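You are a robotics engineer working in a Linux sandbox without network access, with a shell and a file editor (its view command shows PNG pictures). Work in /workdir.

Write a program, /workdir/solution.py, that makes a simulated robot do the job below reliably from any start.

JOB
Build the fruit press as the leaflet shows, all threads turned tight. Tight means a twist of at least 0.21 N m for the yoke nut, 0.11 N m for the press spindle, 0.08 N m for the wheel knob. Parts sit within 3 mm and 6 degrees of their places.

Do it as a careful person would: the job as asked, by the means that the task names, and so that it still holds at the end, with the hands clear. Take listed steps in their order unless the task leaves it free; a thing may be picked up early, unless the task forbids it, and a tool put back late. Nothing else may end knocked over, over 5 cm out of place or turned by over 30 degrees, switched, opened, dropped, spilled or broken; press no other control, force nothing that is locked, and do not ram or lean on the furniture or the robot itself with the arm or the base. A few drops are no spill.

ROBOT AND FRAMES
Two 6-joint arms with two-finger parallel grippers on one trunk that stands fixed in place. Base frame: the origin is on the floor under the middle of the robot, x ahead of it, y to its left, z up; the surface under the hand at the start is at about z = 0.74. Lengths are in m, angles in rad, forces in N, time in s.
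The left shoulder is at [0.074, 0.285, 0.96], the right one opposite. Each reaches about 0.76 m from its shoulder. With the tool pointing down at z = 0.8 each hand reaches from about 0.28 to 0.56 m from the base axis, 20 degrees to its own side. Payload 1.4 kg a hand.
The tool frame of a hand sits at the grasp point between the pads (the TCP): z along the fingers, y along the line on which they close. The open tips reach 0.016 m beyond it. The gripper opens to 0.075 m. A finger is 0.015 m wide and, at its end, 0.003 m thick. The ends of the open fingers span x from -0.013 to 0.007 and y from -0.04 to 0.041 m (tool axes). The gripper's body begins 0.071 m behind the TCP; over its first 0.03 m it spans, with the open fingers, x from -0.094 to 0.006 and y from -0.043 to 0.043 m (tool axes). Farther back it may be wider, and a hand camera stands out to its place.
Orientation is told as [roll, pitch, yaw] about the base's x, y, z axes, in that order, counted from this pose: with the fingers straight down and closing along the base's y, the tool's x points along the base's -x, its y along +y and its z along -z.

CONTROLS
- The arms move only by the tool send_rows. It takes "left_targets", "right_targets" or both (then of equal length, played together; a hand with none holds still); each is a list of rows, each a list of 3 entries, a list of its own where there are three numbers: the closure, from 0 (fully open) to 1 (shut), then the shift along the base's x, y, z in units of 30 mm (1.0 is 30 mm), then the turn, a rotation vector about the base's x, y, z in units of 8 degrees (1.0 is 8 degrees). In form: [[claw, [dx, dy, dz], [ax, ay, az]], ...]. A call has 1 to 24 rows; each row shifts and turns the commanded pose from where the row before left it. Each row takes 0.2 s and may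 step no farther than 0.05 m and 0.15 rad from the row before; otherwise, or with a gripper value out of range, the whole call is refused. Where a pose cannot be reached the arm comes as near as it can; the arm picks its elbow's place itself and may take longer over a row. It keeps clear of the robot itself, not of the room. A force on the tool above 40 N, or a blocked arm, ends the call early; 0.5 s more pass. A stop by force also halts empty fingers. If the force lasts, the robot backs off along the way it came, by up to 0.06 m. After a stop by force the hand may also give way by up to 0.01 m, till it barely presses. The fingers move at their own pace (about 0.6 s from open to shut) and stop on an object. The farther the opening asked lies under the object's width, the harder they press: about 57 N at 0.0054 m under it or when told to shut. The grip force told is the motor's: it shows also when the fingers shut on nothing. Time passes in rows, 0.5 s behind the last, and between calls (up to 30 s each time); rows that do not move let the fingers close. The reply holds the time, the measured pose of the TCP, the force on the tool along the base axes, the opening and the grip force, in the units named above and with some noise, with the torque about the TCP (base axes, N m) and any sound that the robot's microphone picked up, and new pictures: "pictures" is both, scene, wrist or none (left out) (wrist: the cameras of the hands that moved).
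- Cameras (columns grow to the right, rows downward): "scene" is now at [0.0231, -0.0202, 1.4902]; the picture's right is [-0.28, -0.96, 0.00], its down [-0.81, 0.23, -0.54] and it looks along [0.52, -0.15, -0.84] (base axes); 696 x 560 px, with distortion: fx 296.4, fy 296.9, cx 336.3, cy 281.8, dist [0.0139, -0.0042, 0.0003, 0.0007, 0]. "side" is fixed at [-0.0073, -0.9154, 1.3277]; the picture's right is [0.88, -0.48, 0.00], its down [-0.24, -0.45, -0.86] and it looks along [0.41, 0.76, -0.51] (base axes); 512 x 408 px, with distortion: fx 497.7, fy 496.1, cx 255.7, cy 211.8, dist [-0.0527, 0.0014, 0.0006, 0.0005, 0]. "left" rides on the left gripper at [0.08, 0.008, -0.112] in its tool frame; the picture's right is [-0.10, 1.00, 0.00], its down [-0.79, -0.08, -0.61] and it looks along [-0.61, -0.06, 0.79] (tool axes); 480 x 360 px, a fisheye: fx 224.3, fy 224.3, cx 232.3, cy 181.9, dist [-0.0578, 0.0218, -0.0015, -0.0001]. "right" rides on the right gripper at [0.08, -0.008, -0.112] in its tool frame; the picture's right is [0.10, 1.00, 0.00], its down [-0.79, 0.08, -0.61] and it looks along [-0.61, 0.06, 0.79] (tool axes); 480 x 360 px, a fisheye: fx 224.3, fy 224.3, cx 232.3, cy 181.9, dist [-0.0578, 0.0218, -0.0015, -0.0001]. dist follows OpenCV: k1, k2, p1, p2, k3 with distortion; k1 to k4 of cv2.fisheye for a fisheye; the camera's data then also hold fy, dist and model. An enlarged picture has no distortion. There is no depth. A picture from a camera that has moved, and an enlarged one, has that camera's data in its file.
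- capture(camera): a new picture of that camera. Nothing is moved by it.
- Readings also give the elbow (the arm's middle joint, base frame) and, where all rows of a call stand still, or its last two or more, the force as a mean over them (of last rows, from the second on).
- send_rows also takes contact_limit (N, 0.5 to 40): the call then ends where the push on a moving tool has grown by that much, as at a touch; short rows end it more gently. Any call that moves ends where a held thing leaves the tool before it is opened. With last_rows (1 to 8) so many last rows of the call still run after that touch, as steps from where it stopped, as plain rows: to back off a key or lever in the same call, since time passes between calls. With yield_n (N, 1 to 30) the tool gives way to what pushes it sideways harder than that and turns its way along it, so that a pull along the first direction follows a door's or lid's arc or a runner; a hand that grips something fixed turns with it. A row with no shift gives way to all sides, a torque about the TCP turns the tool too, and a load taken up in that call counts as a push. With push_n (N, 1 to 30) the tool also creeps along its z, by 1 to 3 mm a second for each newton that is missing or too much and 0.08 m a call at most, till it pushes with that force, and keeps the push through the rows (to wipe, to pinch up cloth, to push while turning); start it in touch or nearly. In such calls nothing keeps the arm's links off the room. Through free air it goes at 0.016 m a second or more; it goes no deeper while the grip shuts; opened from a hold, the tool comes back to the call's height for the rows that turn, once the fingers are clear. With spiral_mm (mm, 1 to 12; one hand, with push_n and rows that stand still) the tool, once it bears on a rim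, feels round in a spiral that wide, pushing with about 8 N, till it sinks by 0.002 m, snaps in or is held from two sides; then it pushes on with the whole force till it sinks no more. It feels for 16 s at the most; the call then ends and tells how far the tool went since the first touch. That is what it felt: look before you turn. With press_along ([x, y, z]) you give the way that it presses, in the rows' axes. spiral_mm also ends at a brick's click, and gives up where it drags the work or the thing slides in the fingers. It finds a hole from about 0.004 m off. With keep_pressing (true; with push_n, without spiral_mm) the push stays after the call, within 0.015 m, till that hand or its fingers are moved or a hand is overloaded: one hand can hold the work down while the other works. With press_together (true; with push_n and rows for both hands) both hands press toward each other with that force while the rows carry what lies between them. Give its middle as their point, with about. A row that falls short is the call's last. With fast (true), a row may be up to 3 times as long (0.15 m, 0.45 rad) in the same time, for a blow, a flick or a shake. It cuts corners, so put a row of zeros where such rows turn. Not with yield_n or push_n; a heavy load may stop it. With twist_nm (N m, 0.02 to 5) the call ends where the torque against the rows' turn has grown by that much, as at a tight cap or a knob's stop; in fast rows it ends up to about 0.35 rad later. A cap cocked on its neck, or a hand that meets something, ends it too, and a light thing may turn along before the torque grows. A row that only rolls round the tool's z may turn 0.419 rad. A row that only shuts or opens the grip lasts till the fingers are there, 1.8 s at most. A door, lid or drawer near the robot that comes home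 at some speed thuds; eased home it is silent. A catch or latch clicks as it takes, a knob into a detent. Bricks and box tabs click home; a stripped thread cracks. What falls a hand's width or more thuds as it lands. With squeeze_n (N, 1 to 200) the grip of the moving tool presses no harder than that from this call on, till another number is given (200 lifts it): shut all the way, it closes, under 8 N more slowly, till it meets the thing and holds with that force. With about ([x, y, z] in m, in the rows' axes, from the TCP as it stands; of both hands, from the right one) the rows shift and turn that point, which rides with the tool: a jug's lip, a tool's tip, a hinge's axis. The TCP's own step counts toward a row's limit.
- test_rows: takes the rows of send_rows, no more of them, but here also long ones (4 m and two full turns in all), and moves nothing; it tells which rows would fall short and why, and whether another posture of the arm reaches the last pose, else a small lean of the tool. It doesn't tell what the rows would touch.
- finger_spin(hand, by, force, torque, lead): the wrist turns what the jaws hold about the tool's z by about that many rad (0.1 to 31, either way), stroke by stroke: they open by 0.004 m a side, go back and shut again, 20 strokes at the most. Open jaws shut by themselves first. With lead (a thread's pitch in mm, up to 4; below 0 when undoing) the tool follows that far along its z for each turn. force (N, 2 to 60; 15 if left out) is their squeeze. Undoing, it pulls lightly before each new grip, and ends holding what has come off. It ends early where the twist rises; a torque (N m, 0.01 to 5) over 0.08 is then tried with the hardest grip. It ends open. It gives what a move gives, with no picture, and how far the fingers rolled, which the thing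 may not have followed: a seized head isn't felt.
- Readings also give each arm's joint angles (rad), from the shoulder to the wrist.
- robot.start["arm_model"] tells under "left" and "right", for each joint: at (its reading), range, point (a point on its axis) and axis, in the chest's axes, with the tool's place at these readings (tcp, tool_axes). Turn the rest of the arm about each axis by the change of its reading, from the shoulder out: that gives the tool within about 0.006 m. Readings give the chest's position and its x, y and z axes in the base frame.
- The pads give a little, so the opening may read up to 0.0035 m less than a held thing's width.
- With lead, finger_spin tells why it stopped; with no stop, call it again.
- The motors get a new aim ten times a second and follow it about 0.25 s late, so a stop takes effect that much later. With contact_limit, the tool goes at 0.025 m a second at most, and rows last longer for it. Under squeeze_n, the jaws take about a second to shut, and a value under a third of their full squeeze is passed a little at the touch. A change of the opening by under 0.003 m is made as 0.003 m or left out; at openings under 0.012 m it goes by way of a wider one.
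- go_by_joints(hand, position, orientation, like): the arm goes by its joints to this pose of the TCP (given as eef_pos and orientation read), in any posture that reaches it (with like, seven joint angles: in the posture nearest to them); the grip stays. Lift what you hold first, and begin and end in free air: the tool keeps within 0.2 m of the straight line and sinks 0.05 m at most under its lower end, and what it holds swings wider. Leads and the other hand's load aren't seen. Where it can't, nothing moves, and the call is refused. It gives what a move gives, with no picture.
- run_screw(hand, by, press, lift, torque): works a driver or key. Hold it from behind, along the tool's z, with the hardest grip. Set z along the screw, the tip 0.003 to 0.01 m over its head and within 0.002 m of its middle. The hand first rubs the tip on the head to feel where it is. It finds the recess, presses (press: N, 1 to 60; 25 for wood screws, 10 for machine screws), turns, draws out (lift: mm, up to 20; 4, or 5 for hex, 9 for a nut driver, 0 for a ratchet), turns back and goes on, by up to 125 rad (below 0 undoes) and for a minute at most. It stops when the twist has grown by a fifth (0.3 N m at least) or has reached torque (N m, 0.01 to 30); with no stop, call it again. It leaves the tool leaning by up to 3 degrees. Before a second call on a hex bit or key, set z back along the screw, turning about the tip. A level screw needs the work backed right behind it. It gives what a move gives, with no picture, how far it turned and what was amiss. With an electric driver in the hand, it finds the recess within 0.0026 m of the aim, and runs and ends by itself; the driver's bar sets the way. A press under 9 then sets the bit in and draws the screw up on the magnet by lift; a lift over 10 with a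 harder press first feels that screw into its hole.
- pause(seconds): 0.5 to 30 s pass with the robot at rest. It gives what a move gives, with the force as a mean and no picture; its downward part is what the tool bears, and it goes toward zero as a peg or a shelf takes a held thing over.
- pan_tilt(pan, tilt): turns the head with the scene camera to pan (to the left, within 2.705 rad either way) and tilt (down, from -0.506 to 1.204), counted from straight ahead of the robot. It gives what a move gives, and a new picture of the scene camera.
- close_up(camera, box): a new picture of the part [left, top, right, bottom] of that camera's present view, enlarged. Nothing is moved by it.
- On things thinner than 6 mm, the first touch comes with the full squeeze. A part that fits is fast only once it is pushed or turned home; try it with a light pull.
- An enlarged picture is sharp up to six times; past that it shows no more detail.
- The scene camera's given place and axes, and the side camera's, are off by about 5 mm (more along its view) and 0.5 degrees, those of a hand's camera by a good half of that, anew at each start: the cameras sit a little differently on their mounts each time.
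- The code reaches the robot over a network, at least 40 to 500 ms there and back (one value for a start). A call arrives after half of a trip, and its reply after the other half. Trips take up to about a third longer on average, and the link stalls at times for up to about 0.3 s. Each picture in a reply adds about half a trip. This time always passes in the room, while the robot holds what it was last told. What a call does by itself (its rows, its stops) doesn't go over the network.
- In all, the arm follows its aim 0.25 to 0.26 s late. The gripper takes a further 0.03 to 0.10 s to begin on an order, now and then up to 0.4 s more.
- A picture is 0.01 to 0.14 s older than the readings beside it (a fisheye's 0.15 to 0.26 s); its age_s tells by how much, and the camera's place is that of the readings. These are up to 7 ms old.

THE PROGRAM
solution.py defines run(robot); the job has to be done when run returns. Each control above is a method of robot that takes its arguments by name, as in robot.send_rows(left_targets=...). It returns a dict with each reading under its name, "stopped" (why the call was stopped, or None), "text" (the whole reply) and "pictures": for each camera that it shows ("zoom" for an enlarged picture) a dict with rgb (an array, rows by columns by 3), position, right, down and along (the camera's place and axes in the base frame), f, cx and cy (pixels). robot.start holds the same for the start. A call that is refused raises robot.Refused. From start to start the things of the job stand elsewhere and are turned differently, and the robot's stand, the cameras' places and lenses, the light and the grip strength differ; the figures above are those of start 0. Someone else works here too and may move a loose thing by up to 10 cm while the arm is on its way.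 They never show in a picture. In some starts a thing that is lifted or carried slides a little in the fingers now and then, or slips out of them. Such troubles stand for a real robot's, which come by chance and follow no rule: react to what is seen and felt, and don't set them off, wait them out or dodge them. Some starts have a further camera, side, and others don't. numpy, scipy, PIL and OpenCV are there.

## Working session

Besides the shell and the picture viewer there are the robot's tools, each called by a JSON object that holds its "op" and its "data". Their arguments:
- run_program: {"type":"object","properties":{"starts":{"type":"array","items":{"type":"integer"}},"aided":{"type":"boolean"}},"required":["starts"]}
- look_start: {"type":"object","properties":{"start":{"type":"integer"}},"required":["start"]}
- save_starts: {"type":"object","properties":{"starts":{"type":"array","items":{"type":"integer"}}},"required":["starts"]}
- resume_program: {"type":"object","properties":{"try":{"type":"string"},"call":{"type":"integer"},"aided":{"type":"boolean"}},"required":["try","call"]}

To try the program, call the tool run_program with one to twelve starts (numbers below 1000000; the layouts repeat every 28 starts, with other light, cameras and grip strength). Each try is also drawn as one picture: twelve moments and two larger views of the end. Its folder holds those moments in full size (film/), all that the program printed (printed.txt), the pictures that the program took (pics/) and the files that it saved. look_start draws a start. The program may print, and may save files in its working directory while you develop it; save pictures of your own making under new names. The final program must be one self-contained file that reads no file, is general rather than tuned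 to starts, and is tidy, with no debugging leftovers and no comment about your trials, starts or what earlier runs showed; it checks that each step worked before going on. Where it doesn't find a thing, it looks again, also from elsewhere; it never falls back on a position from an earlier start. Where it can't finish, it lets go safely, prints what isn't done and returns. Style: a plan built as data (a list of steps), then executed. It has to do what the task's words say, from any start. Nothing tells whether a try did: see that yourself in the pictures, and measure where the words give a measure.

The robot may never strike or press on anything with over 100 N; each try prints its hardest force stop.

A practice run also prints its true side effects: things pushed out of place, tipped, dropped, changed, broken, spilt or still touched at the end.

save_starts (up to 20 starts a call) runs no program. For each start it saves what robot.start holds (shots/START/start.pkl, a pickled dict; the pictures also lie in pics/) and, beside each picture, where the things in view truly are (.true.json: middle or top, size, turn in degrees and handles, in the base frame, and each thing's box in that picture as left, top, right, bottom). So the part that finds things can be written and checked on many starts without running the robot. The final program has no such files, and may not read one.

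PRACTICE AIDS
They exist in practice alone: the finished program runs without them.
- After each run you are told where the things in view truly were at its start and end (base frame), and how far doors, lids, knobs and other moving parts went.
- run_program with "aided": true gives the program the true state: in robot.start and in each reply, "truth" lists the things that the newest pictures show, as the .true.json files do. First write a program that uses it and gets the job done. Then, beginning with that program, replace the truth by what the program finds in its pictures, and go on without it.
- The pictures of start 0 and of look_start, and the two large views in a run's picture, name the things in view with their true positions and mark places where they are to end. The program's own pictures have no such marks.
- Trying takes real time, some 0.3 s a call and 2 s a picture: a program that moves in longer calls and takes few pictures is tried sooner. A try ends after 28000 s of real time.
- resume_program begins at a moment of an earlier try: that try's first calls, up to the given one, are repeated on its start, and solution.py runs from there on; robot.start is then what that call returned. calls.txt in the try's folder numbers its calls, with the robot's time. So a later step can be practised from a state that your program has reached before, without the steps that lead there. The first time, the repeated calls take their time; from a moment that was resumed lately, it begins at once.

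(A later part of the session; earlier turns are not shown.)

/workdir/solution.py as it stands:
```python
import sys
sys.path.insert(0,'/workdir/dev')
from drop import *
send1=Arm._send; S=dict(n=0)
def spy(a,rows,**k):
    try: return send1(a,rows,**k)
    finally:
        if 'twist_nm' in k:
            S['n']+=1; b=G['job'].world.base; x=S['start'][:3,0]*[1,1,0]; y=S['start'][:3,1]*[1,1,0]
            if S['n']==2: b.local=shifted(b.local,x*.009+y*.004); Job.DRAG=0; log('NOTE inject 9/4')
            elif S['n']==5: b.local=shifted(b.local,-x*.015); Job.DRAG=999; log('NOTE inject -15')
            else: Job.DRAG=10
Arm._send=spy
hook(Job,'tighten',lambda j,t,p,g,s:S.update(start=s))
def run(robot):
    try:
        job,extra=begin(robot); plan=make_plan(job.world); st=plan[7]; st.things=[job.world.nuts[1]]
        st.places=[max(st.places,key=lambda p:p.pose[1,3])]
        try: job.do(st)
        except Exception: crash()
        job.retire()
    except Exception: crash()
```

```bash
cd /workdir; cat src/*.py > solution.py; awk '/STATE screw/{f=1} f' runs/046_start128/log.txt | grep -v "^Trace\|^  File\|^    " | cut -c1-165 | sed 's/ M (.*) w/ w/' | head -120
```

```text
[173] STATE screw 3b766620c3d7 call 173 t 269.5
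[174]  r rows21 z184 lag (3.7 1.7 1.3) (-0.4 -0.3 2.5) F (-18 -13 -1) w27.8
[175]  r rows11 z188 lag (0.5 -0.6 2.1) (-0.2 -0.7 -0.1) F (3 1 1) w49.9
[176]  LOOK r corr (0.3 -0.3 0.1) (0.1 0.0 -0.1) base:178/61/40(-1.1 -0.5 0.0) sieve:532/77/71 yoke:220/86/51 wheel:213/71/61 0.4s
[177]  r rows1 z188 lag (0.4 -1.4 1.9) (-0.3 -0.8 0.0) F (1 0 -1) w27.3
[178]  r rows7 z188 lag (2.2 5.6 4.9) (0.0 -0.6 2.8) F (-13 -10 4) w27.0
[178] NOTE inject 9/4
[179]  r rows11 z187 lag (0.2 -0.8 1.0) (-0.4 -0.5 -0.1) F (3 1 0) w48.9
[180]  LOOK r corr (0.2 -0.2 -0.4) (-0.0 0.0 -0.0) base:165/32/20(0.0 0.0 0.0) sieve:676/63/41 wheel:237/70/62 yoke:201/6/5 0.4s
[181]  LOOK r corr (-0.0 0.2 -0.1) (0.0 0.0 -0.0) base:95/72/47(4.1 -4.8 0.0) sieve:673/65/43 wheel:238/68/54 yoke:206/6/5 0.3s
[182]  r rows14 z187 lag (-0.7 0.9 1.6) (-0.1 -0.4 0.0) F (3 2 1) w48.9
[183]  r rows1 z187 lag (1.9 -1.0 -0.0) (-0.4 -0.5 0.1) F (4 1 0) w28.9
[184]  r rows7 z186 lag (3.7 -0.5 3.5) (-0.7 -0.7 4.0) F (-14 -11 -1) w28.9
[185]  r rows11 z186 lag (0.6 -1.5 0.7) (-0.3 -0.5 -0.1) F (3 1 0) w49.9
[186]  LOOK r corr (0.4 -0.6 -0.4) (0.0 0.1 0.0) base:140/66/64(1.1 0.9 0.0) sieve:629/74/67 wheel:250/68/56 yoke:213/91/87 0.4s
[187]  r rows1 z186 lag (1.4 -1.5 0.4) (-0.3 -1.0 0.1) F (2 1 -0) w28.6
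[188]  r rows7 z185 lag (5.5 2.8 0.1) (0.2 -1.2 2.9) F (-13 -8 0) w27.8
[189]  r rows11 z186 lag (0.6 -1.3 1.2) (-0.2 -0.5 0.0) F (3 2 1) w49.7
[190]  LOOK r corr (0.4 -0.1 -0.6) (-0.0 0.0 -0.1) base:110/61/53(3.3 -0.3 0.0) sieve:565/61/38 wheel:211/71/61 yoke:205/20/17 0.3s
[191]  r rows1 z185 lag (2.0 -2.1 0.9) (-0.7 -1.0 -0.1) F (-0 0 1) w27.6
[192]  r rows7 z185 lag (5.6 7.2 1.2) (1.0 -1.5 3.2) F (-8 -6 5) w27.3
[192] NOTE inject -15
[193]  r rows11 z186 lag (1.0 -0.6 2.0) (0.1 -0.7 0.1) F (3 2 0) w49.1
[194]  r rows1 z185 lag (-3.7 -1.9 1.0) (-0.1 0.2 0.3) F (-0 0 0) w0.0
[195]  r rows1 z186 lag (-0.6 -0.5 0.6) (-0.2 -0.3 -0.0) F (3 2 0) w0.0
[196]  r rows7 z214 lag (0.9 0.9 2.4) (0.0 -0.5 0.1) F (-3 -2 -0) w0.0
[197]  LOOK r corr (0.1 -0.3 0.2) (0.0 0.1 0.0) base:438/32/16(0.0 0.0 0.0) nut:148/24/15(0.0 0.0 0.0) sieve:469/64/58 yoke:263/24/13 0.5s
[198]  LOOK r corr (0.0 -0.1 0.1) (-0.0 0.0 0.0) base:552/49/32(0.0 0.0 0.0) nut:129/35/32(0.0 0.0 0.0) sieve:470/64/58 yoke:265/23/13 0.5s
[199]  LOOK r corr (-0.0 0.6 0.4) (0.1 -0.0 0.1) base:297/37/19(-6.7 6.8 0.0) nut:57/49/43(0.7 6.1 15.7) sieve:292/52/47 yoke:181/75/36 0.3s
[200]  LOOK r corr (0.0 -0.7 0.0) (-0.1 0.0 -0.1) base:464/36/27(0.5 0.6 0.0) nut:115/51/40(1.0 0.7 -0.9) sieve:370/73/71 yoke:334/75/19 0.4s
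[200] NOTE mishap the fingers have lost the second nut
[200] STATE recover c30175138baa call 196 t 312.1
[200] CARRY second nut right tilt 22/20 gaps 10/10 cost 5.2 to press base (-94 0 158)
[200] STATE carry c30175138baa call 196 t 312.1
[201]  r rows1 z227 lag (-0.4 -0.1 0.8) (-0.2 -0.3 0.1) F (-4 -3 -2) w0.0
[202]  r rows9 z228 lag (0.3 -1.0 0.9) (-0.5 -0.5 -0.0) F (4 2 2) w48.9
[203]  LOOK r corr (-0.6 0.7 0.2) (-0.1 -0.1 0.1) sieve:475/62/61 yoke:259/58/11 wheel:173/70/63 base:163/19/15 0.3s
[204]  LOOK r corr (-0.2 -0.5 -0.5) (-0.1 0.1 -0.1) base:384/25/22(0.0 0.0 0.0) nut:154/16/14(0.0 0.0 0.0) sieve:788/79/75 yoke:301/67/16 0.4s
[205]  LOOK r corr (-0.0 -0.1 0.1) (0.0 0.0 -0.0) base:433/36/33(5.7 10.7 0.0) nut:147/77/62(6.4 12.0 -15.5) sieve:788/79/74 yoke:292/66/12 0.3s
[205] PLACED second nut (-3.3 -2.5 5.4 -0.3 -1.3 -77.2)
[205] CARRY second nut right tilt 19/20 gaps 10/10 cost 5.7 to press base (-94 0 158)
[205] STATE carry 851d22863b9c call 202 t 318.7
[206]  r rows6 z211 lag (0.8 0.4 -0.5) (-0.1 -0.3 -0.3) F (4 2 1) w48.9
[207]  LOOK r corr (-0.3 -0.3 0.7) (0.1 0.1 0.1) sieve:452/57/53 base:241/69/65 yoke:218/90/87 wheel:173/69/66 0.4s
[208]  LOOK r corr (0.3 -0.5 -0.9) (-0.0 0.1 -0.1) base:332/73/60(-0.1 0.2 0.0) nut:154/76/62(-0.1 -0.0 -0.4) sieve:1116/77/72 wheel:344/69/59 0.4s
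[209]  r rows12 z206 lag (-0.3 0.4 1.1) (-0.1 0.1 -0.1) F (2 2 -0) w48.9
[210]  r rows5 z183 lag (-1.2 0.2 0.8) (-0.1 -0.0 -0.0) F (1 0 1) w48.9
[211]  r rows1 z183 lag (0.5 -0.5 0.2) (-0.2 -0.0 0.1) F (3 1 1) w28.3
[211] STATE put cf327ada7436 call 211 t 329.6
[212]  r rows4 z184 lag (0.4 -0.6 -23.5) (-1.3 1.5 0.1) F (-2 -2 -11) w28.1
[213]  r rows10 z187 lag (-3.3 -1.2 -20.4) (-2.0 3.2 0.5) F (3 4 -11) w27.3
[214]  LOOK r corr (-0.8 2.0 -3.1) (-0.4 0.1 0.5) base:168/74/63(-2.0 0.5 0.0) sieve:699/80/72 yoke:216/33/18 hoop:131/82/71 held 115/80/75 d(0.8 0.1 0.5 -1.4 -2.2 0
[215]  r rows14 z185 lag (1.8 -0.4 -12.4) (-0.8 1.2 0.5) F (6 4 -12) w27.3
[216]  r rows14 z186 lag (2.3 -0.3 -11.2) (-0.7 0.8 -0.2) F (7 4 -13) w27.0
[217]  LOOK r corr (0.8 -0.1 -1.8) (-0.0 0.0 -0.0) base:182/62/47(0.9 -1.0 0.0) sieve:714/78/72 yoke:189/40/22 hoop:122/82/71 held 113/77/74 d(-0.4 -0.0 -0.3 0.4 0.6
[218]  r rows15 z185 lag (-1.7 1.6 -0.6) (-0.1 0.4 0.4) F (6 5 -13) w27.0
[219]  r rows2 z185 lag (-1.7 1.7 1.2) (0.1 0.1 0.3) F (7 5 -13) w27.0
[219] tug
[220]  r rows6 z188 lag (-0.2 10.2 4.3) (2.0 -0.4 0.6) F (6 8 -13) w27.0
[221]  r rows10 z184 lag (-6.0 -7.6 0.9) (-0.7 1.0 -0.0) F (-4 -2 -17) w27.0
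[222]  r rows6 z185 lag (-2.6 2.0 1.4) (0.6 0.5 0.1) F (6 6 -13) w27.0
[222] NOTE caught True
[222] STATE screw 1ce562766d97 call 222 t 352.7
[223] TEXT None right hand out of reach, approached as far as the arm can: row 16 (row 16: joint 4 at its end (1 is at the shoulder); short by 0.002 m and 0.105 rad)
[223]  r rows18 z186 lag (0.0 0.0 0.0) (0.0 0.0 0.0) F (-6 -7 -16) w27.0
[224]  r rows11 z233 lag (-0.9 -5.0 47.3) (4.2 3.1 -3.7) F (3 1 0) w49.1
[225]  LOOK r corr (1.0 -2.5 3.1) (0.1 -0.2 -0.3) base:386/71/63(-0.1 1.7 0.0) sieve:738/78/70 yoke:296/90/78 nut:155/81/67 0.3s
[226]  r rows12 z235 lag (-1.1 -3.4 49.6) (4.6 2.8 -3.2) F (2 2 1) w49.1
[227]  r rows8 z200 lag (-2.3 -2.6 14.4) (1.2 1.2 -1.3) F (2 2 -0) w49.1
[228]  r rows1 z200 lag (-0.2 0.2 -0.1) (-0.1 0.0 0.1) F (1 0 -1) w0.0
[229]  r rows1 z203 lag (-0.5 0.1 2.5) (-0.0 -0.0 -0.0) F (-1 0 -1) w0.0
[230]  r rows4 z213 lag (-0.2 0.0 5.1) (0.0 0.0 0.1) F (-5 -3 -3) w0.0
[231]  LOOK r corr (0.7 -0.1 -0.1) (0.0 0.1 -0.0) base:404/75/66(-0.3 0.0 0.0) nut:151/81/70(-0.3 0.2 -0.4) sieve:721/78/68 wheel:345/68/59 0.3s
[231] NOTE mishap the fingers have lost the second nut
[231] STATE recover 68a12aa6da5d call 230 t 368.8
[232]  r rows1 z216 lag (-0.1 0.0 5.1) (0.0 0.1 0.2) F (-6 -3 -2) w0.0
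[233]  r rows5 z215 lag (0.6 -2.3 4.6) (0.4 0.5 -0.4) F (3 1 1) w49.7
[234]  LOOK r corr (1.2 0.3 0.4) (0.2 -0.0 0.0) sieve:323/60/57 base:272/81/78 wheel:173/70/67 yoke:161/78/75 0.3s
[235]  LOOK r corr (0.4 -0.6 -0.6) (-0.1 0.0 -0.1) base:242/73/70(-0.1 -0.4 0.0) nut:154/73/58(0.2 -0.5 -0.0) sieve:537/76/68 wheel:345/67/57 0.4s
[236]  r rows9 z207 lag (-0.4 1.5 1.6) (-0.1 -0.3 0.2) F (2 1 1) w49.7
[237]  r rows6 z183 lag (-0.6 0.7 0.5) (0.1 0.2 0.0) F (4 1 0) w49.7
[238]  r rows1 z183 lag (1.0 -0.6 0.1) (-0.1 -0.2 0.0) F (2 1 -0) w28.6
[238] STATE screw 949c2a1f8080 call 238 t 378.5
[239]  r rows17 z182 lag (0.6 -1.1 1.8) (-0.6 0.0 0.5) F (-12 -10 1) w28.6
[240]  r rows11 z182 lag (0.1 -0.2 -0.5) (-0.4 -0.1 0.2) F (-1 -0 1) w49.7
[241]  LOOK r corr (0.7 0.1 -0.2) (-0.0 -0.0 -0.0) sieve:418/78/74 wheel:340/67/59 hoop:173/82/80 nut:154/73/57 0.4s
[242]  r rows1 z182 lag (-0.6 0.6 -0.4) (-0.4 0.0 0.3) F (3 1 5) w27.0
[243]  r rows7 z181 lag (1.2 -0.4 1.9) (-0.3 0.0 0.5) F (1 -1 -1) w27.0
[244]  r rows11 z182 lag (-0.9 -0.6 -0.3) (-0.4 -0.0 -0.2) F (0 -1 0) w48.9
[245]  LOOK r corr (0.3 -0.2 -0.5) (-0.1 0.1 0.0) sieve:399/75/69 wheel:340/67/58 hoop:173/81/78 nut:155/74/61 0.3s
[246]  r rows1 z181 lag (-0.2 -0.6 -1.2) (-0.5 -0.2 -0.2) F (2 1 4) w28.6
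[247]  r rows7 z180 lag (1.1 -0.5 1.5) (-0.7 -0.1 0.5) F (-4 -4 -2) w28.6
[248]  r rows11 z181 lag (-0.4 -0.1 -0.8) (-0.5 -0.1 -0.1) F (0 -1 1) w49.7
[249]  LOOK r corr (0.4 -0.4 -0.5) (-0.0 0.0 0.0) sieve:400/79/77 wheel:340/69/64 hoop:171/80/78 nut:155/74/58 0.4s
[250]  r rows1 z180 lag (-0.4 -0.1 -1.3) (-0.7 -0.1 -0.0) F (2 0 4) w28.6
[251]  r rows7 z179 lag (0.3 -0.2 -2.0) (-0.2 0.3 0.1) F (-4 -3 -3) w28.6
[252]  r rows11 z181 lag (-0.6 0.9 0.3) (-0.2 -0.3 -0.2) F (-0 -1 0) w49.7
[253]  LOOK r corr (0.2 -0.5 -0.3) (-0.0 0.1 0.0) base:17/66/64(-0.2 0.0 0.0) sieve:436/75/69 wheel:340/69/61 hoop:169/80/75 0.4s
[254]  r rows1 z181 lag (-0.3 0.7 0.1) (-0.4 -0.3 0.0) F (-1 -2 1) w27.0
[255]  r rows7 z181 lag (1.4 -0.2 0.5) (-0.7 -0.2 0.4) F (-4 -4 -2) w27.0
[256]  r rows11 z180 lag (-1.6 0.7 -0.7) (-0.5 0.1 -0.2) F (0 -0 0) w48.9
[257]  LOOK r corr (0.3 0.0 -0.7) (-0.1 0.1 0.0) sieve:409/73/66 wheel:340/68/57 hoop:173/81/74 nut:155/73/61 0.4s
[258]  r rows1 z178 lag (-0.3 0.2 -2.4) (-0.8 -0.3 -0.2) F (-2 -2 -1) w28.6
[259]  r rows17 z177 lag (-0.0 -1.2 -3.2) (-0.8 0.5 0.7) F (-9 -8 -2) w28.6
[260]  r rows11 z180 lag (-0.9 0.8 -0.3) (-0.4 -0.1 0.2) F (-0 1 2) w49.7
[261]  LOOK r corr (0.2 -0.2 -0.3) (0.0 0.0 -0.0) sieve:418/77/72 wheel:340/69/60 hoop:179/80/79 nut:155/73/58 0.3s
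[262]  r rows1 z180 lag (-0.3 0.7 -0.3) (-0.4 -0.3 0.2) F (0 -0 3) w28.6
[263]  r rows17 z179 lag (1.0 -1.7 -0.4) (-0.8 0.1 0.5) F (-6 -6 -0) w28.6
[264]  r rows11 z180 lag (-1.4 0.8 0.1) (-0.5 -0.3 0.0) F (0 -1 2) w49.7
[265]  LOOK r corr (0.5 -0.1 -0.2) (0.0 0.0 0.0) base:20/60/55(-0.3 -0.4 0.0) sieve:417/78/73 wheel:340/69/62 hoop:174/81/73 0.3s
[266]  r rows1 z177 lag (-0.6 0.5 -1.9) (-0.7 -0.4 0.1) F (-1 -1 1) w27.0
[267]  r rows17 z177 lag (1.2 -0.7 -2.2) (-0.9 0.3 0.2) F (-4 -4 -3) w27.0
[268]  r rows11 z179 lag (-1.8 1.6 0.2) (-0.4 -0.4 0.2) F (0 0 0) w48.9
[269]  LOOK r corr (0.5 -0.1 -0.3) (0.0 0.0 0.1) base:12/27/15(0.5 0.8 0.0) sieve:434/73/66 wheel:340/69/58 hoop:179/81/80 0.3s
[270]  r rows1 z179 lag (0.0 0.9 -0.1) (-0.4 -0.8 0.3) F (-1 -1 2) w28.6
[271]  r rows17 z178 lag (1.1 -0.8 0.1) (-1.0 0.1 1.3) F (-4 -4 4) w28.6
[272]  r rows11 z174 lag (-2.2 1.3 -4.2) (-0.5 0.2 0.0) F (2 0 0) w49.7
[273]  LOOK r corr (0.3 -0.3 -0.1) (-0.0 -0.0 -0.1) sieve:348/77/69 wheel:340/68/57 hoop:179/81/79 nut:155/70/50 0.4s
[274]  r rows13 z179 lag (-1.9 2.3 0.4) (-0.3 -0.1 0.1) F (2 2 1) w49.7
[275]  r rows13 z179 lag (-0.1 1.1 0.3) (-0.1 -0.1 0.0) F (3 2 1) w49.7
```

```bash
cd /workdir && ls src && wc -l solution.py && cat src/*.py | diff - solution.py | head -5; ls runs | tail -12; grep -n "def on_thread" -A14 solution.py
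```

```text
a_geometry.py
b_solids.py
c_parts.py
d_vision.py
e_survey.py
f_world.py
g_head.py
h_arm.py
i_planner.py
j_job.py
k_plan.py
2702 solution.py
042_start26
042_start27
043_start106
043_start113
043_start119
043_start124
044_start116
044_start128
044_start130
044_start152
045_start128
046_start128
2562:    def on_thread(thing, place):
2563-        if not (place.thread and thing.support is place.support):
2564-            return False
2565-        off = inv(place.local) @ thing.local
2566-        return norm(off[:2, 3]) < 4 * MM and off[2, 3] < place.thread.travel + 2 * MM
2567-
2568-    def left(self, step):
2569-        """The things of a step that are not yet as it wants them."""
2570-        if not step.places:
2571-            return [] if self.base_near else step.things
2572-        return [thing for thing in step.things
2573-                if not any(self.sits(thing, place) and (thing.tight or not place.thread) for place in step.places)]
2574-
2575-    def advance(self, thing, step):
2576-        """Makes the next move that brings a thing on."""
```

```bash
cd /workdir && diff dev/final_v2.py solution.py; grep -n "on_thread" solution.py
```

```text
1514a1515,1518
>     def spans(self, width):
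>         """Whether a thing of that width can be between the fingers."""
>         return self.opening > width - 4.5 * MM
> 
1518c1522
<         return self.held is not None and self.opening < self.held_width - 4.5 * MM
---
>         return self.held is not None and not self.spans(self.held_width)
2118c2122
<     TORQUE_MARGIN, WRIST_FRICTION = 1.5, 0.1
---
>     TORQUE_MARGIN, WRIST_FRICTION, DRAG = 1.5, 0.1, 10.0        # DRAG: the force at which the base may begin to slide
2424,2425c2428,2429
<         arm, thread, axis, first = grasp.arm, place.thread, place.pose[:3, 3], thing.pose
<         sweep, travel, flat = self.planner.sweep(arm, start, axis, -1), first[2, 3] - axis[2], np.pi / 3
---
>         arm, thread, first = grasp.arm, place.thread, inv(place.pose) @ thing.pose
>         sweep, travel, flat = self.planner.sweep(arm, start, place.pose[:3, 3], -1), first[2, 3], np.pi / 3
2432c2436
<             return raised(turned_about(start, axis, -angle), lift - sunk(angle))
---
>             return raised(turned_about(start, place.pose[:3, 3], -angle), lift - sunk(angle))
2437a2442,2448
>         def centred():
>             return shifted(start, np.r_[place.pose[:2, 3], apply(grasp.pose, PAD)[2]] - apply(start, PAD))
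> 
>         def check_grip():
>             if not arm.spans(grasp.width):
>                 raise Blocked(f'the fingers have lost the {thing.name}')
> 
2450,2452c2461,2462
<             thing.put(raised(turned_about(first, axis, -angle - behind), -sunk(angle)), place.support, place.slack)
<             if arm.opening < grasp.width - 5 * MM:
<                 raise Blocked(f'the fingers have lost the {thing.name}')
---
>             thing.put(place.pose @ pose(-UP * sunk(angle), rz(-angle - behind)) @ first, place.support, place.slack)
>             check_grip()
2459c2469
<                 start = raised(start, grasp.pose[2, 3] - start[2, 3])
---
>                 start, may_have_dragged = centred(), norm(arm.force[:2]) > self.DRAG or self.planner.whim
2463a2474,2476
>                 if may_have_dragged:
>                     self.sight(arm, self.world.base, apply(thing.pose, thing.kind.shape.skin[::5]))
>                     start = centred()
2464a2478,2479
>                 arm.jaws(0)
>                 check_grip()
2468c2483
<         """Opens the hand, lifts it off the thing and looks at that."""
---
>         """Opens the hand, lifts it off the thing and looks at that. Fingers that are shut beside it stay so."""
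2471c2486,2487
<         arm.jaws(grasp.opening)
---
>         if arm.spans(grasp.width):
>             arm.jaws(grasp.opening)
2562:    def on_thread(thing, place):
2580:            self.sits(other, place) or self.on_thread(other, place) for other in step.things if other is not thing)]
2581:        started = [place for place in free if self.on_thread(thing, place)]
2583:                  and not any(self.on_thread(other, place) for place in step.places)]
```

```bash
cd /workdir && sed -n 2108,2702p solution.py | cut -c1-130 | head -330
```

```text
# ---------------------------------------------------------------- doing the steps

class Missing(Failed):
    """A thing is not where it was thought to be."""

    def __init__(self, thing):
        super().__init__(f'the {thing.name} is not where it was')
        self.thing = thing


class Job:
    PARKED = {'left': np.array([-0.35, -0.3, 0.97, 1.37, 0, 0]), 'right': np.array([0, -0.3, 0.97, 1.37, 0, 0])}
    HOLD_DOUBTS = (doubt((1.5, 0.5, 0.3), (1, 2, 1)), doubt((1.5, 0.7, 3), (2, 6, 2)))      # as taken; after a slide
    HOVER, PRESS, TUG, MOST_MISHAPS = 5 * MM, 3 * MM, 12 * MM, 6
    TORQUE_MARGIN, WRIST_FRICTION, DRAG = 1.5, 0.1, 10.0        # DRAG: the force at which the base may begin to slide
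    PROBES = [(0, 0), (0, 0)] + [radius * heading(2.4 * k)[:2] for k, radius in enumerate(np.sqrt(np.linspace(0.5, 6, 22)))]

    def __init__(self, robot):
        self.world, self.arms = World(), [Arm(robot, hand) for hand in HANDS]
        self.head, self.planner = Head(robot, self.world), Planner(self.world, self.arms)
        self.base_near, self.base_moves = False, 0

    # ---- getting about

    def go(self, arm, T, opening, exact):
        for _ in range(4):
            with contextlib.suppress(FellShort):
                if route := self.planner.route(arm, T, opening):
                    up, across, down = route
                    if up:
                        arm.follow(up)
                        arm.bear_load()
                    if opening:
                        arm.set_opening(opening)
                    arm.way_out = down[0]
                    return arm.arrive(across + down[:-1], T) if exact else arm.follow(across + down, exact=False)
                if arm.way_out is None:
                    break
                arm.back_out()
        raise Failed(f'the {arm.hand} arm finds no clear way')

    def travel(self, arm, T, opening=None):
        for other in self.arms:
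            if other is not arm:
                self.park(other)
        self.go(arm, T, opening, True)

    def park(self, arm):
        if not arm.parked:
            self.go(arm, arm.calibration.pose_at(self.PARKED[arm.hand]), None, False)
            arm.parked = True

    # ---- looking

    def look(self, arm, wanted=(), points=None, half=100):
        """Takes a picture with the hand's camera and learns from it where the hand, its load and the things are."""
        view = arm.picture(points, half)
        camera = arm.calibration.freedom(arm.motors, arm.sides)
        view.pose, view.screens = arm.pose @ arm.mount, arm.screens()
        if arm.held:
            self.find_load(arm, view)
            view.screens.append(Item(arm.held.kind.shape, arm.pose @ arm.hold, rides=True))
        fit = self.world.fit(view, camera, wanted)
        if fit:
            mine = fit.columns[camera]
            arm.calibration.learn(arm.sides, camera, fit.amounts[mine], fit.covariance[mine, mine])
            moved, view.pose = arm.pose @ arm.mount @ inv(view.pose), arm.pose @ arm.mount
            for item in view.screens:
                item.pose = moved @ item.pose
        return view

    def find_load(self, arm, view):
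        """Measures how the thing in the hand lies there."""
        if arm.emptied:
            raise Blocked(f'the {arm.held.name} has slipped out of the {arm.hand} hand')
        kind, bar = arm.held.kind, 0.0
        pivot = arm.pose @ pose(PAD, ry(np.arctan2(arm.hold[0, 2], arm.hold[2, 2])))
        sight_line = apply(inv(pivot), view.pose[:3, 3])
        ways = np.eye(6)                # it shifts across the line of sight, along the closing line, and downward
        ways[:3, 0], ways[:3, 2] = np.cross([0, 1, 0], sight_line) / norm(sight_line), pivot[2, :3] * [1, 0, 1]
        for slid, hold in enumerate((arm.first_hold, arm.hold)):
            spread = (ways * self.HOLD_DOUBTS[slid])[:, :5 if kind is STAVE else 6]
            item = Item(kind.shape, arm.pose @ hold, (Freedom(pivot, spread),))
            fit = Fit(view, [item], None, view.screens)
            in_view = fit.count()
            fit.search()
            if item.fits and item.weakest > bar and item.seen > 0.75 * in_view and np.abs(fit.amounts).max() < 3.3:
                arm.hold = inv(arm.pose) @ fit.pose_of(item)
                arm.first_hold = arm.hold if slid else arm.first_hold
                if item.weakest > 0.58:
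                    return
            bar = min(item.weakest, 0.5) + 0.12

    def sight(self, arm, thing, points):
        """A look that has to show the thing, or something that rests on it. In the rack, a stave may show faintly."""
        def shows(points, share):
            for link in thing.stack:
                link.loosen(share)
            view = self.look(arm, thing.stack, points)
            if thing.doubt[5] > 20 * DEG:
                self.world.find_turn(thing, view)
            if thing.kind.flips and thing.trace is not None and not thing.support:
                self.world.find_side(thing, view)
            return (any(other.shown for other in self.world.things if thing in other.stack)
                    or share > 1 and thing.support is self.world.rack and thing.support.shown and not thing.absent)
        if not (shows(points, 0.4) or shows(points, 1.5) or (shows(None, 3) and shows(points, 0.4))):
            raise Missing(thing)

    def calibrate(self, arm):
        """Looks at the things on the arm's side from a few places, which shows the errors of its joints."""
        if arm.calibration.looks >= 2:
            return
        near = sorted(self.world.located(), key=lambda thing: norm(thing.middle - SHOULDER[arm.hand]))
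        middle = np.mean([thing.middle for thing in near[:4] + 3 * [self.world.base] if thing.located], 0)
        for side in (0, 0.9, -0.9, 0.4, -0.4):
            T = self.planner.outlook(arm, middle, side)
            if T is not None and arm.calibration.looks < 3:
                self.travel(arm, T, 0.07)
                if not arm.mount_known:
                    arm.find_fingers()
                self.look(arm)
        if arm.calibration.looks < 2:
            raise Failed(f'the {arm.hand} camera does not show the parts')

    def prepare(self):
        for arm in self.arms:
            arm.find_fingers()
            arm.follow(np.linspace(arm.joints, self.PARKED[arm.hand], 14)[1:], exact=False)
            arm.parked = True
        self.head.survey()
        self.search()
        if not self.world.base.located:
            raise Failed('the press base cannot be found')

    def search(self, views=()):
        """Looks with the hands' cameras for what is missing: from all sides where it got lost, and then around."""
        world, views = self.world, list(views)
        traces = [thing.trace for thing in world.missing() if thing.trace is not None]
        middles = traces or [thing.middle for thing in world.located()]
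        grid = sorted((point for point in ground_grid(0.15) if point[0] > 0.15
                       and any(norm(point[:2] - middle[:2]) < 0.25 for middle in middles)),
                      key=lambda point: min([norm(point - trace) for trace in traces], default=point[0]))
        for side, point in [(side, None) for side in (0, 1.2, -1.2, 0.6) if traces] + [(0, point) for point in grid]:
            if not world.missing():
                return
            if point is None:
                point = np.r_[np.mean([thing.trace for thing in world.missing() if thing.trace is not None] or traces, 0)[:2],
                              TABLE_Z + 0.02]
            side += self.planner.whim * self.planner.chance.uniform(-0.3, 0.3)
            arm = next((arm for arm in sorted(self.arms, key=lambda arm: norm(point - SHOULDER[arm.hand]))
                        if self.planner.outlook(arm, point, side) is not None), None)
            if arm:
                with contextlib.suppress(Failed):
                    self.calibrate(arm)
                    self.travel(arm, self.planner.outlook(arm, point, side), 0.07)
                    self.look(arm)
                    views.append(self.look(arm, (), point[None], 135))
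                    world.find_missing(views[:1] + views[1:][-3:])

    def find_again(self, suspect=None):
        """Checks the loose things and the one that a hand has missed, and looks for all that are not where they were.

        One that shows nowhere else is taken to be in its place still, unless it may have fallen over."""
        for arm in self.arms:
            self.park(arm)
        view, gone = self.head.check(suspect.stack if suspect else ())
        gone |= {suspect} if suspect and suspect.astray else set()
        before = [(thing, thing.support, thing.local) for thing in gone if not thing.astray]
        for thing, middle in [(thing, thing.middle) for thing in gone]:
            thing.lose(middle)
        self.world.find_missing([view])
        self.search([view])
        for thing, support, local in before:
            if thing.local is None and not (support is self.world.rack and thing.absent):
                thing.support, thing.local, thing.astray = support, local, False

    # ---- taking and putting

    def close_in(self, thing, grasp):
        """Brings the open fingers to a thing; gives the pose aimed at, or None where what it sees calls for a new plan."""
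        arm, hold = grasp.arm, inv(grasp.pose) @ thing.pose
        if arm.calibration.looks < 2:
            self.calibrate(arm)
            return None

        def over(height):
            return raised(thing.pose @ inv(hold), height)
        terrain = self.world.terrain()
        high = self.planner.headroom(arm, over(0), grasp.opening, terrain)
        wide, narrow = (self.planner.rise(apply(over(0), hand_clouds(grasp.opening)[0]), terrain, margin) for margin in (15, 6))
        low = min(wide - 5 * MM, max(high, narrow))
        self.travel(arm, over(max(low, high)), grasp.opening)
        self.look(arm)
        for _ in range(3):
            self.sight(arm, thing, np.vstack([apply(thing.pose, thing.kind.shape.skin[::5]), arm.pose[:3, 3]]))
            change = twist_of(inv(grasp.pose) @ over(0))
            if norm(change[:3]) > 15 * MM or norm(change[3:]) > 7 * DEG or joint_room(arm.joints_for(over(0))) < -0.01:
                return None
            miss = arm.miss(over(low))
            arm.settle(over(low), 0.3 * grasp.gap)
            if miss < 2 * grasp.gap:
                break
        arm.follow(arm.straight(over(0), 8 * MM), still=1)
        arm.resume(0.5)
        arm.settle(over(0), 3 * MM)
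        if arm.miss(over(0)) > 4.5 * MM:
            raise Blocked(f'the fingers do not get around the {thing.name}')
        return over(0)

    def reach_for(self, thing, grasp):
        """Shuts the fingers on a thing; gives its pose in the hand, or None as close_in does."""
        arm, T = grasp.arm, self.close_in(thing, grasp)
        if T is None:
            return None
        arm.jaws(0)
        aside = apply(inv(arm.pose) @ T, PAD) - PAD
        if not -4.5 * MM < arm.opening - grasp.width < 2.5 * MM:
            arm.jaws(grasp.opening)
            raise Missing(thing)
        return shifted(inv(T) @ thing.pose, aside * [1, 0, 1])

    def rake(self, thing, hook, shift):
        """Sets the shut fingers behind an edge of a thing and draws it over the table."""
        arm, T = hook.arm, self.close_in(thing, hook)
        if T is not None:
            arm.follow(arm.straight(shifted(T, shift), 5 * MM), lead=arm.lead_for(arm.joints, -UP), still=1)
            moved = (arm.pose[:3, 3] - T[:3, 3]) * [1, 1, 0]
            thing.put(shifted(thing.pose, moved * (1 - hook.gap / norm(shift))), None, ON_TABLE)
            thing.loosen(3)
            self.let_go(thing, hook)

    def caught(self, arm, T):
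        """Whether something holds the load, with the hand at T, against a light tug each way along the line of sight."""
        for side, leeway in ((-1, 0.6), (1, 0.6), (0, 0.4)):
            arm.follow(arm.straight(shifted(T, side * self.TUG * heading(yaw_of(T))), 4 * MM), still=1)
            if norm(arm.pose[:2, 3] - T[:2, 3]) > leeway * self.TUG:
                return False
        return True

    def put(self, thing, move):
        """Sets the thing in the hand down in its place, feeling it through each gate on the way, and lets go."""
        arm, grasp, place, shape = move.give.arm, move.give, move.place, thing.kind.shape
        rise = self.planner.rise(apply(place.entry, shape.skin), self.world.terrain())
        gates = [(gate, play) for gate, play in place.gates if gate < rise] or [(0, 5 * MM)]
        deepest = max(7 * MM, 0.14 * norm(shape.skin[:, :2], axis=1).max())

        def over(height, aside=(0, 0)):
            return self.planner.holding(arm, shifted(place.entry @ move.fold, np.r_[aside, height]), grasp)

        def height():
            return (arm.pose @ arm.hold)[2, 3] - place.entry[2, 3]

        def look(height):
            points = apply(place.entry @ move.fold, shape.skin[::5])
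            points = np.vstack([points + UP * height, points, apply(arm.pose @ arm.hold, shape.skin[::5])])
            points = np.vstack([points[points[:, 2] < points[:, 2].min() + height + 0.03], arm.pose[:3, 3]])
            if place.support:
                self.sight(arm, place.support.stack[0], points)
            else:
                self.look(arm, (), points)

        def enter(gate, play):
            depth = min(deepest, gate + self.PRESS)
            for attempt, probe in enumerate(self.PROBES):
                aside = np.array(probe) * min(play, 1.2 * MM)
                if attempt % 3 == 0 and (play < 3 * MM or attempt):
                    arm.settle(over(gate + self.HOVER), 2 * MM)
                    look(gate + self.HOVER)
                arm.come_down(over(gate - depth, aside), depth + 9 * MM)
                if gate < 2 * MM or height() < gate - min(depth - 3.5 * MM, gate / 2):
                    return aside
            raise Failed(f'the {thing.name} does not go in')

        def centre():
            for attempt in range(4):
                if attempt % 2 == 0:
                    look(0)
                off = ((arm.pose @ arm.hold) - place.entry)[:3, 3] * [1, 1, 0]
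                if norm(off) < 0.8 * MM:
                    return
                nudged = shifted(arm.calibration.pose_at(arm.target), -off * min(0.8, 2 * MM / norm(off)))
                arm.follow(arm.straight(nudged), still=1)

        top = gates[0][0] + self.HOVER
        high = max(top, self.planner.headroom(arm, over(0), arm.opening, self.world.terrain()))
        self.travel(arm, over(high))
        for attempt in range(4):
            look(height())
            aside = [enter(gate, play) for gate, play in gates][-1]
            for press in (self.PRESS, 3 * self.PRESS):
                if height() > MM or press == self.PRESS:
                    arm.follow(arm.straight(over(-press, aside), 4 * MM), still=1)
            is_down = height() < (9 if not place.support else 7 if attempt and not place.thread else 2.5) * MM
            if is_down and (not place.thread or gates[0][0] > 0.01 or self.caught(arm, over(-self.PRESS, aside))):
                break
            arm.lift(top + self.HOVER + 3 * self.PRESS, 5 * MM)
        else:
            raise Failed(f'the {thing.name} does not go all the way down')
        if place.support and gates[-1][1] > 1.3 * MM:
            centre()
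        T = turned_about(place.entry @ move.fold, place.entry[:3, 3], yaw_of(arm.pose @ arm.hold @ inv(place.entry @ move.fold))
                         ) if place.thread else place.pose @ move.fold
        thing.put(T, place.support, place.slack)
        thing.astray = False
        if thing.kind is SPINDLE and not grasp.firm:
            thing.forget_turn()
        hold, arm.held = arm.hold, None
        if place.thread and tilt_of(grasp.pose) < 25 * DEG:
            self.tighten(thing, place, grasp, T @ inv(hold))
        else:
            self.let_go(thing, grasp)

    def tighten(self, thing, place, grasp, start):
        try:
            self.screw(thing, place, grasp, start)
        finally:
            self.let_go(thing, grasp)

    def screw(self, thing, place, grasp, start):
        """Turns a thing down its thread till it is tight. The hand holds it at start, and turns back between strokes."""
        arm, thread, first = grasp.arm, place.thread, inv(place.pose) @ thing.pose
        sweep, travel, flat = self.planner.sweep(arm, start, place.pose[:3, 3], -1), first[2, 3], np.pi / 3
        angle = behind = 0.0        # how far the hand is turned, and how much farther the thing is

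        def sunk(angle):
            return np.clip((angle + behind - np.pi) / (2 * np.pi) * thread.pitch, 0, max(travel, 0))

        def hand_at(angle, lift=0.0):
            return raised(turned_about(start, place.pose[:3, 3], -angle), lift - sunk(angle))
```

```bash
cd /workdir && sed -n 2420,2702p solution.py
```

```text
    def tighten(self, thing, place, grasp, start):
        try:
            self.screw(thing, place, grasp, start)
        finally:
            self.let_go(thing, grasp)

    def screw(self, thing, place, grasp, start):
        """Turns a thing down its thread till it is tight. The hand holds it at start, and turns back between strokes."""
        arm, thread, first = grasp.arm, place.thread, inv(place.pose) @ thing.pose
        sweep, travel, flat = self.planner.sweep(arm, start, place.pose[:3, 3], -1), first[2, 3], np.pi / 3
        angle = behind = 0.0        # how far the hand is turned, and how much farther the thing is

        def sunk(angle):
            return np.clip((angle + behind - np.pi) / (2 * np.pi) * thread.pitch, 0, max(travel, 0))

        def hand_at(angle, lift=0.0):
            return raised(turned_about(start, place.pose[:3, 3], -angle), lift - sunk(angle))

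        def arc(to, step, lift):
            angles = np.linspace(angle, to, int(abs(to - angle) / step) + 2)[1:]
            return list(arm.joints_for(np.array([hand_at(between, lift) for between in angles])))

        def centred():
            return shifted(start, np.r_[place.pose[:2, 3], apply(grasp.pose, PAD)[2]] - apply(start, PAD))

        def check_grip():
            if not arm.spans(grasp.width):
                raise Blocked(f'the fingers have lost the {thing.name}')

        snug = False
        while behind < (travel / thread.pitch + 4) * 2 * np.pi:
            before, free = angle, behind > 0 and travel - sunk(sweep) > thread.pitch + MM
            path = arc(min(sweep, angle + 0.5), 0.05, 0) if snug else arc(
                sweep, 0.41 if free else 0.145, -self.PRESS * (behind < 2 * np.pi))
            try:
                arm.follow(path, exact=False, jaws=0, fast=bool(free),
                           twist_nm=self.TORQUE_MARGIN * thread.torque + self.WRIST_FRICTION)
                stopped = False
            except Blocked:
                stopped = True
            angle = wrap(yaw_of(start @ inv(arm.pose)) - np.pi / 2) + np.pi / 2
            thing.put(place.pose @ pose(-UP * sunk(angle), rz(-angle - behind)) @ first, place.support, place.slack)
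            check_grip()
            if snug and stopped and angle - before < 0.3:
                thing.tight = True
                thing.forget_turn()
                return
            snug, back = stopped, flat * ((angle + 0.15) // flat)
            if back > 0 and angle > sweep - 0.5:
                start, may_have_dragged = centred(), norm(arm.force[:2]) > self.DRAG or self.planner.whim
                path = arc(angle - back, 0.41, 6 * MM)
                angle, behind = angle - back, behind + back
                arm.follow([*path[:-1], *arm.descent(hand_at(angle), 6 * MM)],
                           exact=False, jaws=grasp.opening, fast=True, still=1)
                if may_have_dragged:
                    self.sight(arm, self.world.base, apply(thing.pose, thing.kind.shape.skin[::5]))
                    start = centred()
                arm.settle(hand_at(angle), 3 * MM)
                arm.jaws(0)
                check_grip()
        raise Failed(f'the {thing.name} does not get tight')

    def let_go(self, thing, grasp):
        """Opens the hand, lifts it off the thing and looks at that. Fingers that are shut beside it stay so."""
        arm = grasp.arm
        arm.relax()
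        if arm.spans(grasp.width):
            arm.jaws(grasp.opening)
        arm.lift(self.planner.rise(apply(arm.pose, hand_clouds(arm.opening)[0]), self.world.terrain(), 15))
        self.sight(arm, thing, apply(thing.pose, thing.kind.shape.skin[::5]))

    def carry(self, thing, move):
        """Makes a move. Where the thing cannot be put in its place, it goes back to where it came from."""
        arm, width = move.take.arm, move.take.width
        hold = self.reach_for(thing, move.take)
        if hold is None:
            return
        origin = next((home for home in self.world.homes(thing) if self.sits(thing, home)), Place(thing.support, thing.local))
        arm.held, arm.held_width, arm.hold, arm.first_hold, thing.local = thing, width, hold, hold, None
        thing.bound, thing.tight = move.place, False
        try:
            self.put(thing, move)
        except Failed:
            if arm.held and not arm.emptied and tilt_of(origin.pose) < 5 * DEG:
                self.put(thing, Move(move.take, move.take, origin, 0))
            raise

    def go_on_screwing(self, thing, place):
        grasp = self.planner.turning_grasp(thing)
        hold = self.reach_for(thing, grasp)
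        if hold is not None:
            self.tighten(thing, place, grasp, thing.pose @ inv(hold))

    # ---- the base

    def bring_base_near(self):
        """One move toward having the base where the hands reach over it."""
        base, self.base_moves = self.world.base, self.base_moves + 1
        for goal, in_way in self.planner.sites() if self.base_moves < 16 else ():
            grasp = self.planner.pull(goal, in_way)
            if grasp and not in_way:
                return self.pull(grasp, goal[:3, 3] - base.pose[:3, 3])
            way = [(BASE.shape, blend(base.pose, goal, share)) for share in np.linspace(0, 1, 7)]
            if move := grasp and self.planner.move_aside(in_way[0], way, goal[:3, 3]):
                return self.carry(in_way[0], move)
        self.base_near = True

    def pull(self, grasp, shift):
        """Drags the base by its rim, with a pull that grows till it follows."""
        arm, base = grasp.arm, self.world.base
        if self.reach_for(base, grasp) is None:
            return
        start, before, way = arm.pose, base.pose, shift / norm(shift)
        force, most, done = 4.0, 22.0, [0.0]
        while done[-1] < norm(shift) - 5 * MM and len(done) < 50 and most > 8:
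            aim = min(done[-1] + 0.015, norm(shift))
            joints = arm.joints_for(shifted(start, way * aim))
            try:
                arm.follow([joints], lead=arm.lead_for(joints, way * force + UP * 4), still=1)
            except Blocked:
                most = force - 1.5
            moved = arm.pose[:3, 3] - start[:3, 3]
            base.put(shifted(before, moved * [1, 1, 0]), None, ON_TABLE)
            done.append(moved @ way)
            force = min(most, force + (aim - done[-1] - 2 * MM) * 130)
            if moved[2] > 3.5 * MM or force == most and done[-1] < done[-5:][0] + 3 * MM:
                break
        base.loosen(2)
        self.let_go(base, grasp)
        if (base.pose - before)[:3, 3] @ way < min(0.3 * norm(shift), 0.02):
            raise Blocked('the press base does not follow')

    # ---- the steps

    def sits(self, thing, place):
        if not thing.located or thing.support is not place.support:
            return False
        off = inv(place.local) @ thing.local
        askew = abs(wrap(yaw_of(off), 2 * np.pi / thing.kind.folds)) if thing.kind.looks and not place.thread else 0
        return norm(off[:3, 3] * [1, 1, 0.7 if place.thread else 1]) < 2.8 * MM and max(tilt_of(off), askew) < 5.5 * DEG

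    @staticmethod
    def on_thread(thing, place):
        if not (place.thread and thing.support is place.support):
            return False
        off = inv(place.local) @ thing.local
        return norm(off[:2, 3]) < 4 * MM and off[2, 3] < place.thread.travel + 2 * MM

    def left(self, step):
        """The things of a step that are not yet as it wants them."""
        if not step.places:
            return [] if self.base_near else step.things
        return [thing for thing in step.things
                if not any(self.sits(thing, place) and (thing.tight or not place.thread) for place in step.places)]

    def advance(self, thing, step):
        """Makes the next move that brings a thing on."""
        if not thing.located:
            raise Missing(thing)
        free = [place for place in step.places if not any(
            self.sits(other, place) or self.on_thread(other, place) for other in step.things if other is not thing)]
        started = [place for place in free if self.on_thread(thing, place)]
        rivals = [other for other in self.left(step) if other.located and other is not thing and not other.astray
                  and not any(self.on_thread(other, place) for place in step.places)]
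        if not step.places:
            self.bring_base_near()
        elif started:
            self.go_on_screwing(thing, started[0])
        elif move := self.planner.move(thing, free, rivals):
            self.carry(thing, move)
        else:
            self.rake(thing, *self.planner.rake(thing))

    def empty_hands(self):
        """Lowers what a hand still holds onto whatever is under it, and lets go."""
        for arm in self.arms:
            if arm.held:
                thing, terrain = arm.held, self.world.terrain()
                if not arm.emptied:
                    with contextlib.suppress(Failed):
                        drop = terrain.above(apply(arm.pose, arm.cloud()), 1).min()
                        arm.follow(arm.straight(raised(arm.pose, -max(drop, 0)), 8 * MM), still=1)
                thing.lose(apply(arm.pose @ arm.hold, thing.kind.shape.centre))
                arm.held = None
                arm.relax()
                arm.jaws(arm.held_width + 8 * MM)
                arm.lift(0.04)

    def recover(self, mishap):
        """Gets the hands empty and finds out where the things are that the mishap has put in doubt."""
        self.empty_hands()
        if isinstance(mishap, Missing) and mishap.thing.located:
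            self.find_again(mishap.thing)
        elif isinstance(mishap, Missing):
            self.world.suspect_elsewhere(mishap.thing.stack[0])
            self.find_again()
        elif any(thing.trace is not None for thing in self.world.missing()):
            self.find_again()

    def do(self, step):
        """Does a step, and goes on till it has seen it done. A thing that gives trouble waits for the others."""
        order = sorted(step.things, key=lambda thing: norm(thing.middle - self.world.base.middle) if thing.located else 1)
        mishaps, mishap, thing = dict.fromkeys(order, 0), None, order[0]
        for _ in range(14 + 6 * len(order)):
            try:
                if mishap:
                    self.recover(mishap)
                mishap, left = None, self.left(step)
                if not left:
                    return
                thing = min(left, key=lambda thing: (mishaps[thing] + self.world.buried(thing), order.index(thing)))
                self.planner.whim = min(0.7 * mishaps[thing], 2.5)
                self.advance(thing, step)
            except Failed as trouble:
                print(f'Trying again: {trouble}.')
                mishap = trouble
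                mishaps[thing] += 1
                self.base_near |= mishaps[thing] > 3        # it will have to do where it stands
                if mishaps[thing] > self.MOST_MISHAPS:
                    raise
        raise Failed(f'too many attempts to {step.text}')

    def retire(self):
        """Gets the hands empty and clear."""
        for action in (self.empty_hands, *(lambda arm=arm: self.park(arm) for arm in self.arms)):
            with contextlib.suppress(Failed, self.head.robot.Refused):
                action()


# ---------------------------------------------------------------- the plan

@dataclass
class Step:
    text: str
    things: list
    places: list                # each thing goes to one of these that is still free; with none, to within reach


def make_plan(world):
    """The steps of the leaflet, in its order."""
    def places(support, poses, gates_mm, thread=None):
        return [Place(support, local, tuple(np.array(gates_mm) * MM), thread) for local in poses]
    base, sieve, spindle = world.base, world.sieve, world.spindle
    pocket_depth, cap_top = SIEVE_TOP - SIEVE_FLOOR, DISH_FLOOR + SIEVE_FLOOR + BLOCK_TOP - CAP_SOCKET + CAP_HEIGHT
    pockets = places(sieve, around(10, at(STAVE_RING, z=SIEVE_FLOOR)), [(STAVE_LENGTH, 4), (pocket_depth, 1)])
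    studs = places(base, around(2, at(POST_X, z=NUT_SEAT)), [(NUT_LEAD_IN, 1.2)],
                   Thread(0.21, (STUD_TOP - NUT_LEAD_IN - NUT_SEAT) * MM, 1.5 * MM))
    spindle_thread = Thread(0.11, (POST_SHOULDER + BUSH_TOP - THREAD_FOOT - SPINDLE_LEAD_IN - cap_top) * MM, 4 * MM)
    knob_thread = Thread(0.08, (SPINDLE_TOP - KNOB_LEAD_IN - HEX_TOP - WHEEL_TOP) * MM, 1.25 * MM)
    return [
        Step('stand the base where the hands reach over it', [base], []),
        Step('lay the sieve in the dish', [sieve], places(base, [at(z=DISH_FLOOR)], [(4.1, 1.5)])),
        Step('stand the ten staves in the pockets', world.staves, pockets),
        Step('set the hoop over the staves', [world.hoop],
             places(sieve, [at(z=SIEVE_FLOOR + STAVE_LENGTH - HOOP_SKIRT)], [(HOOP_SKIRT, 1.5)])),
        Step('lower the block into the basket', [world.block],
             places(sieve, [at(z=SIEVE_FLOOR)], [(STAVE_LENGTH + 3, 3), (pocket_depth, 2.5)])),
        Step('set the cap on the block', [world.cap],
             places(world.block, [at(z=BLOCK_TOP - CAP_SOCKET)], [(CAP_SOCKET, 1)])),
        Step('lay the yoke on the posts', [world.yoke],
             places(base, [at(z=POST_SHOULDER)], [(STUD_TOP - POST_SHOULDER, 0.6)])),
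        Step('screw the two nuts tight', world.nuts, studs),
        Step('screw the spindle down tight', [spindle],
             places(base, [at(z=cap_top)], [(THREAD_FOOT + SPINDLE_LEAD_IN, 1)], spindle_thread)),
        Step('set the wheel on the spindle', [world.wheel],
             places(spindle, [at(z=HEX_TOP)], [(SPINDLE_TOP - HEX_TOP, 2.5), (SQUARE_TOP - HEX_TOP, 0.6)])),
        Step('screw the knob tight', [world.knob],
             places(spindle, [at(z=HEX_TOP + WHEEL_TOP)], [(KNOB_LEAD_IN, 1.2)], knob_thread))]


def run(robot):
    job = Job(robot)
    plan = make_plan(job.world)
    try:
        job.prepare()
        for step in plan:
            job.do(step)
            print(f'Done: {step.text}.')
    except Exception as trouble:
        print(f'Stopped: {trouble}.')
    job.retire()
    undone = [step.text for step in plan if job.left(step)]
    print('Not done: ' + '; '.join(undone) if undone else 'The press is built.')
```

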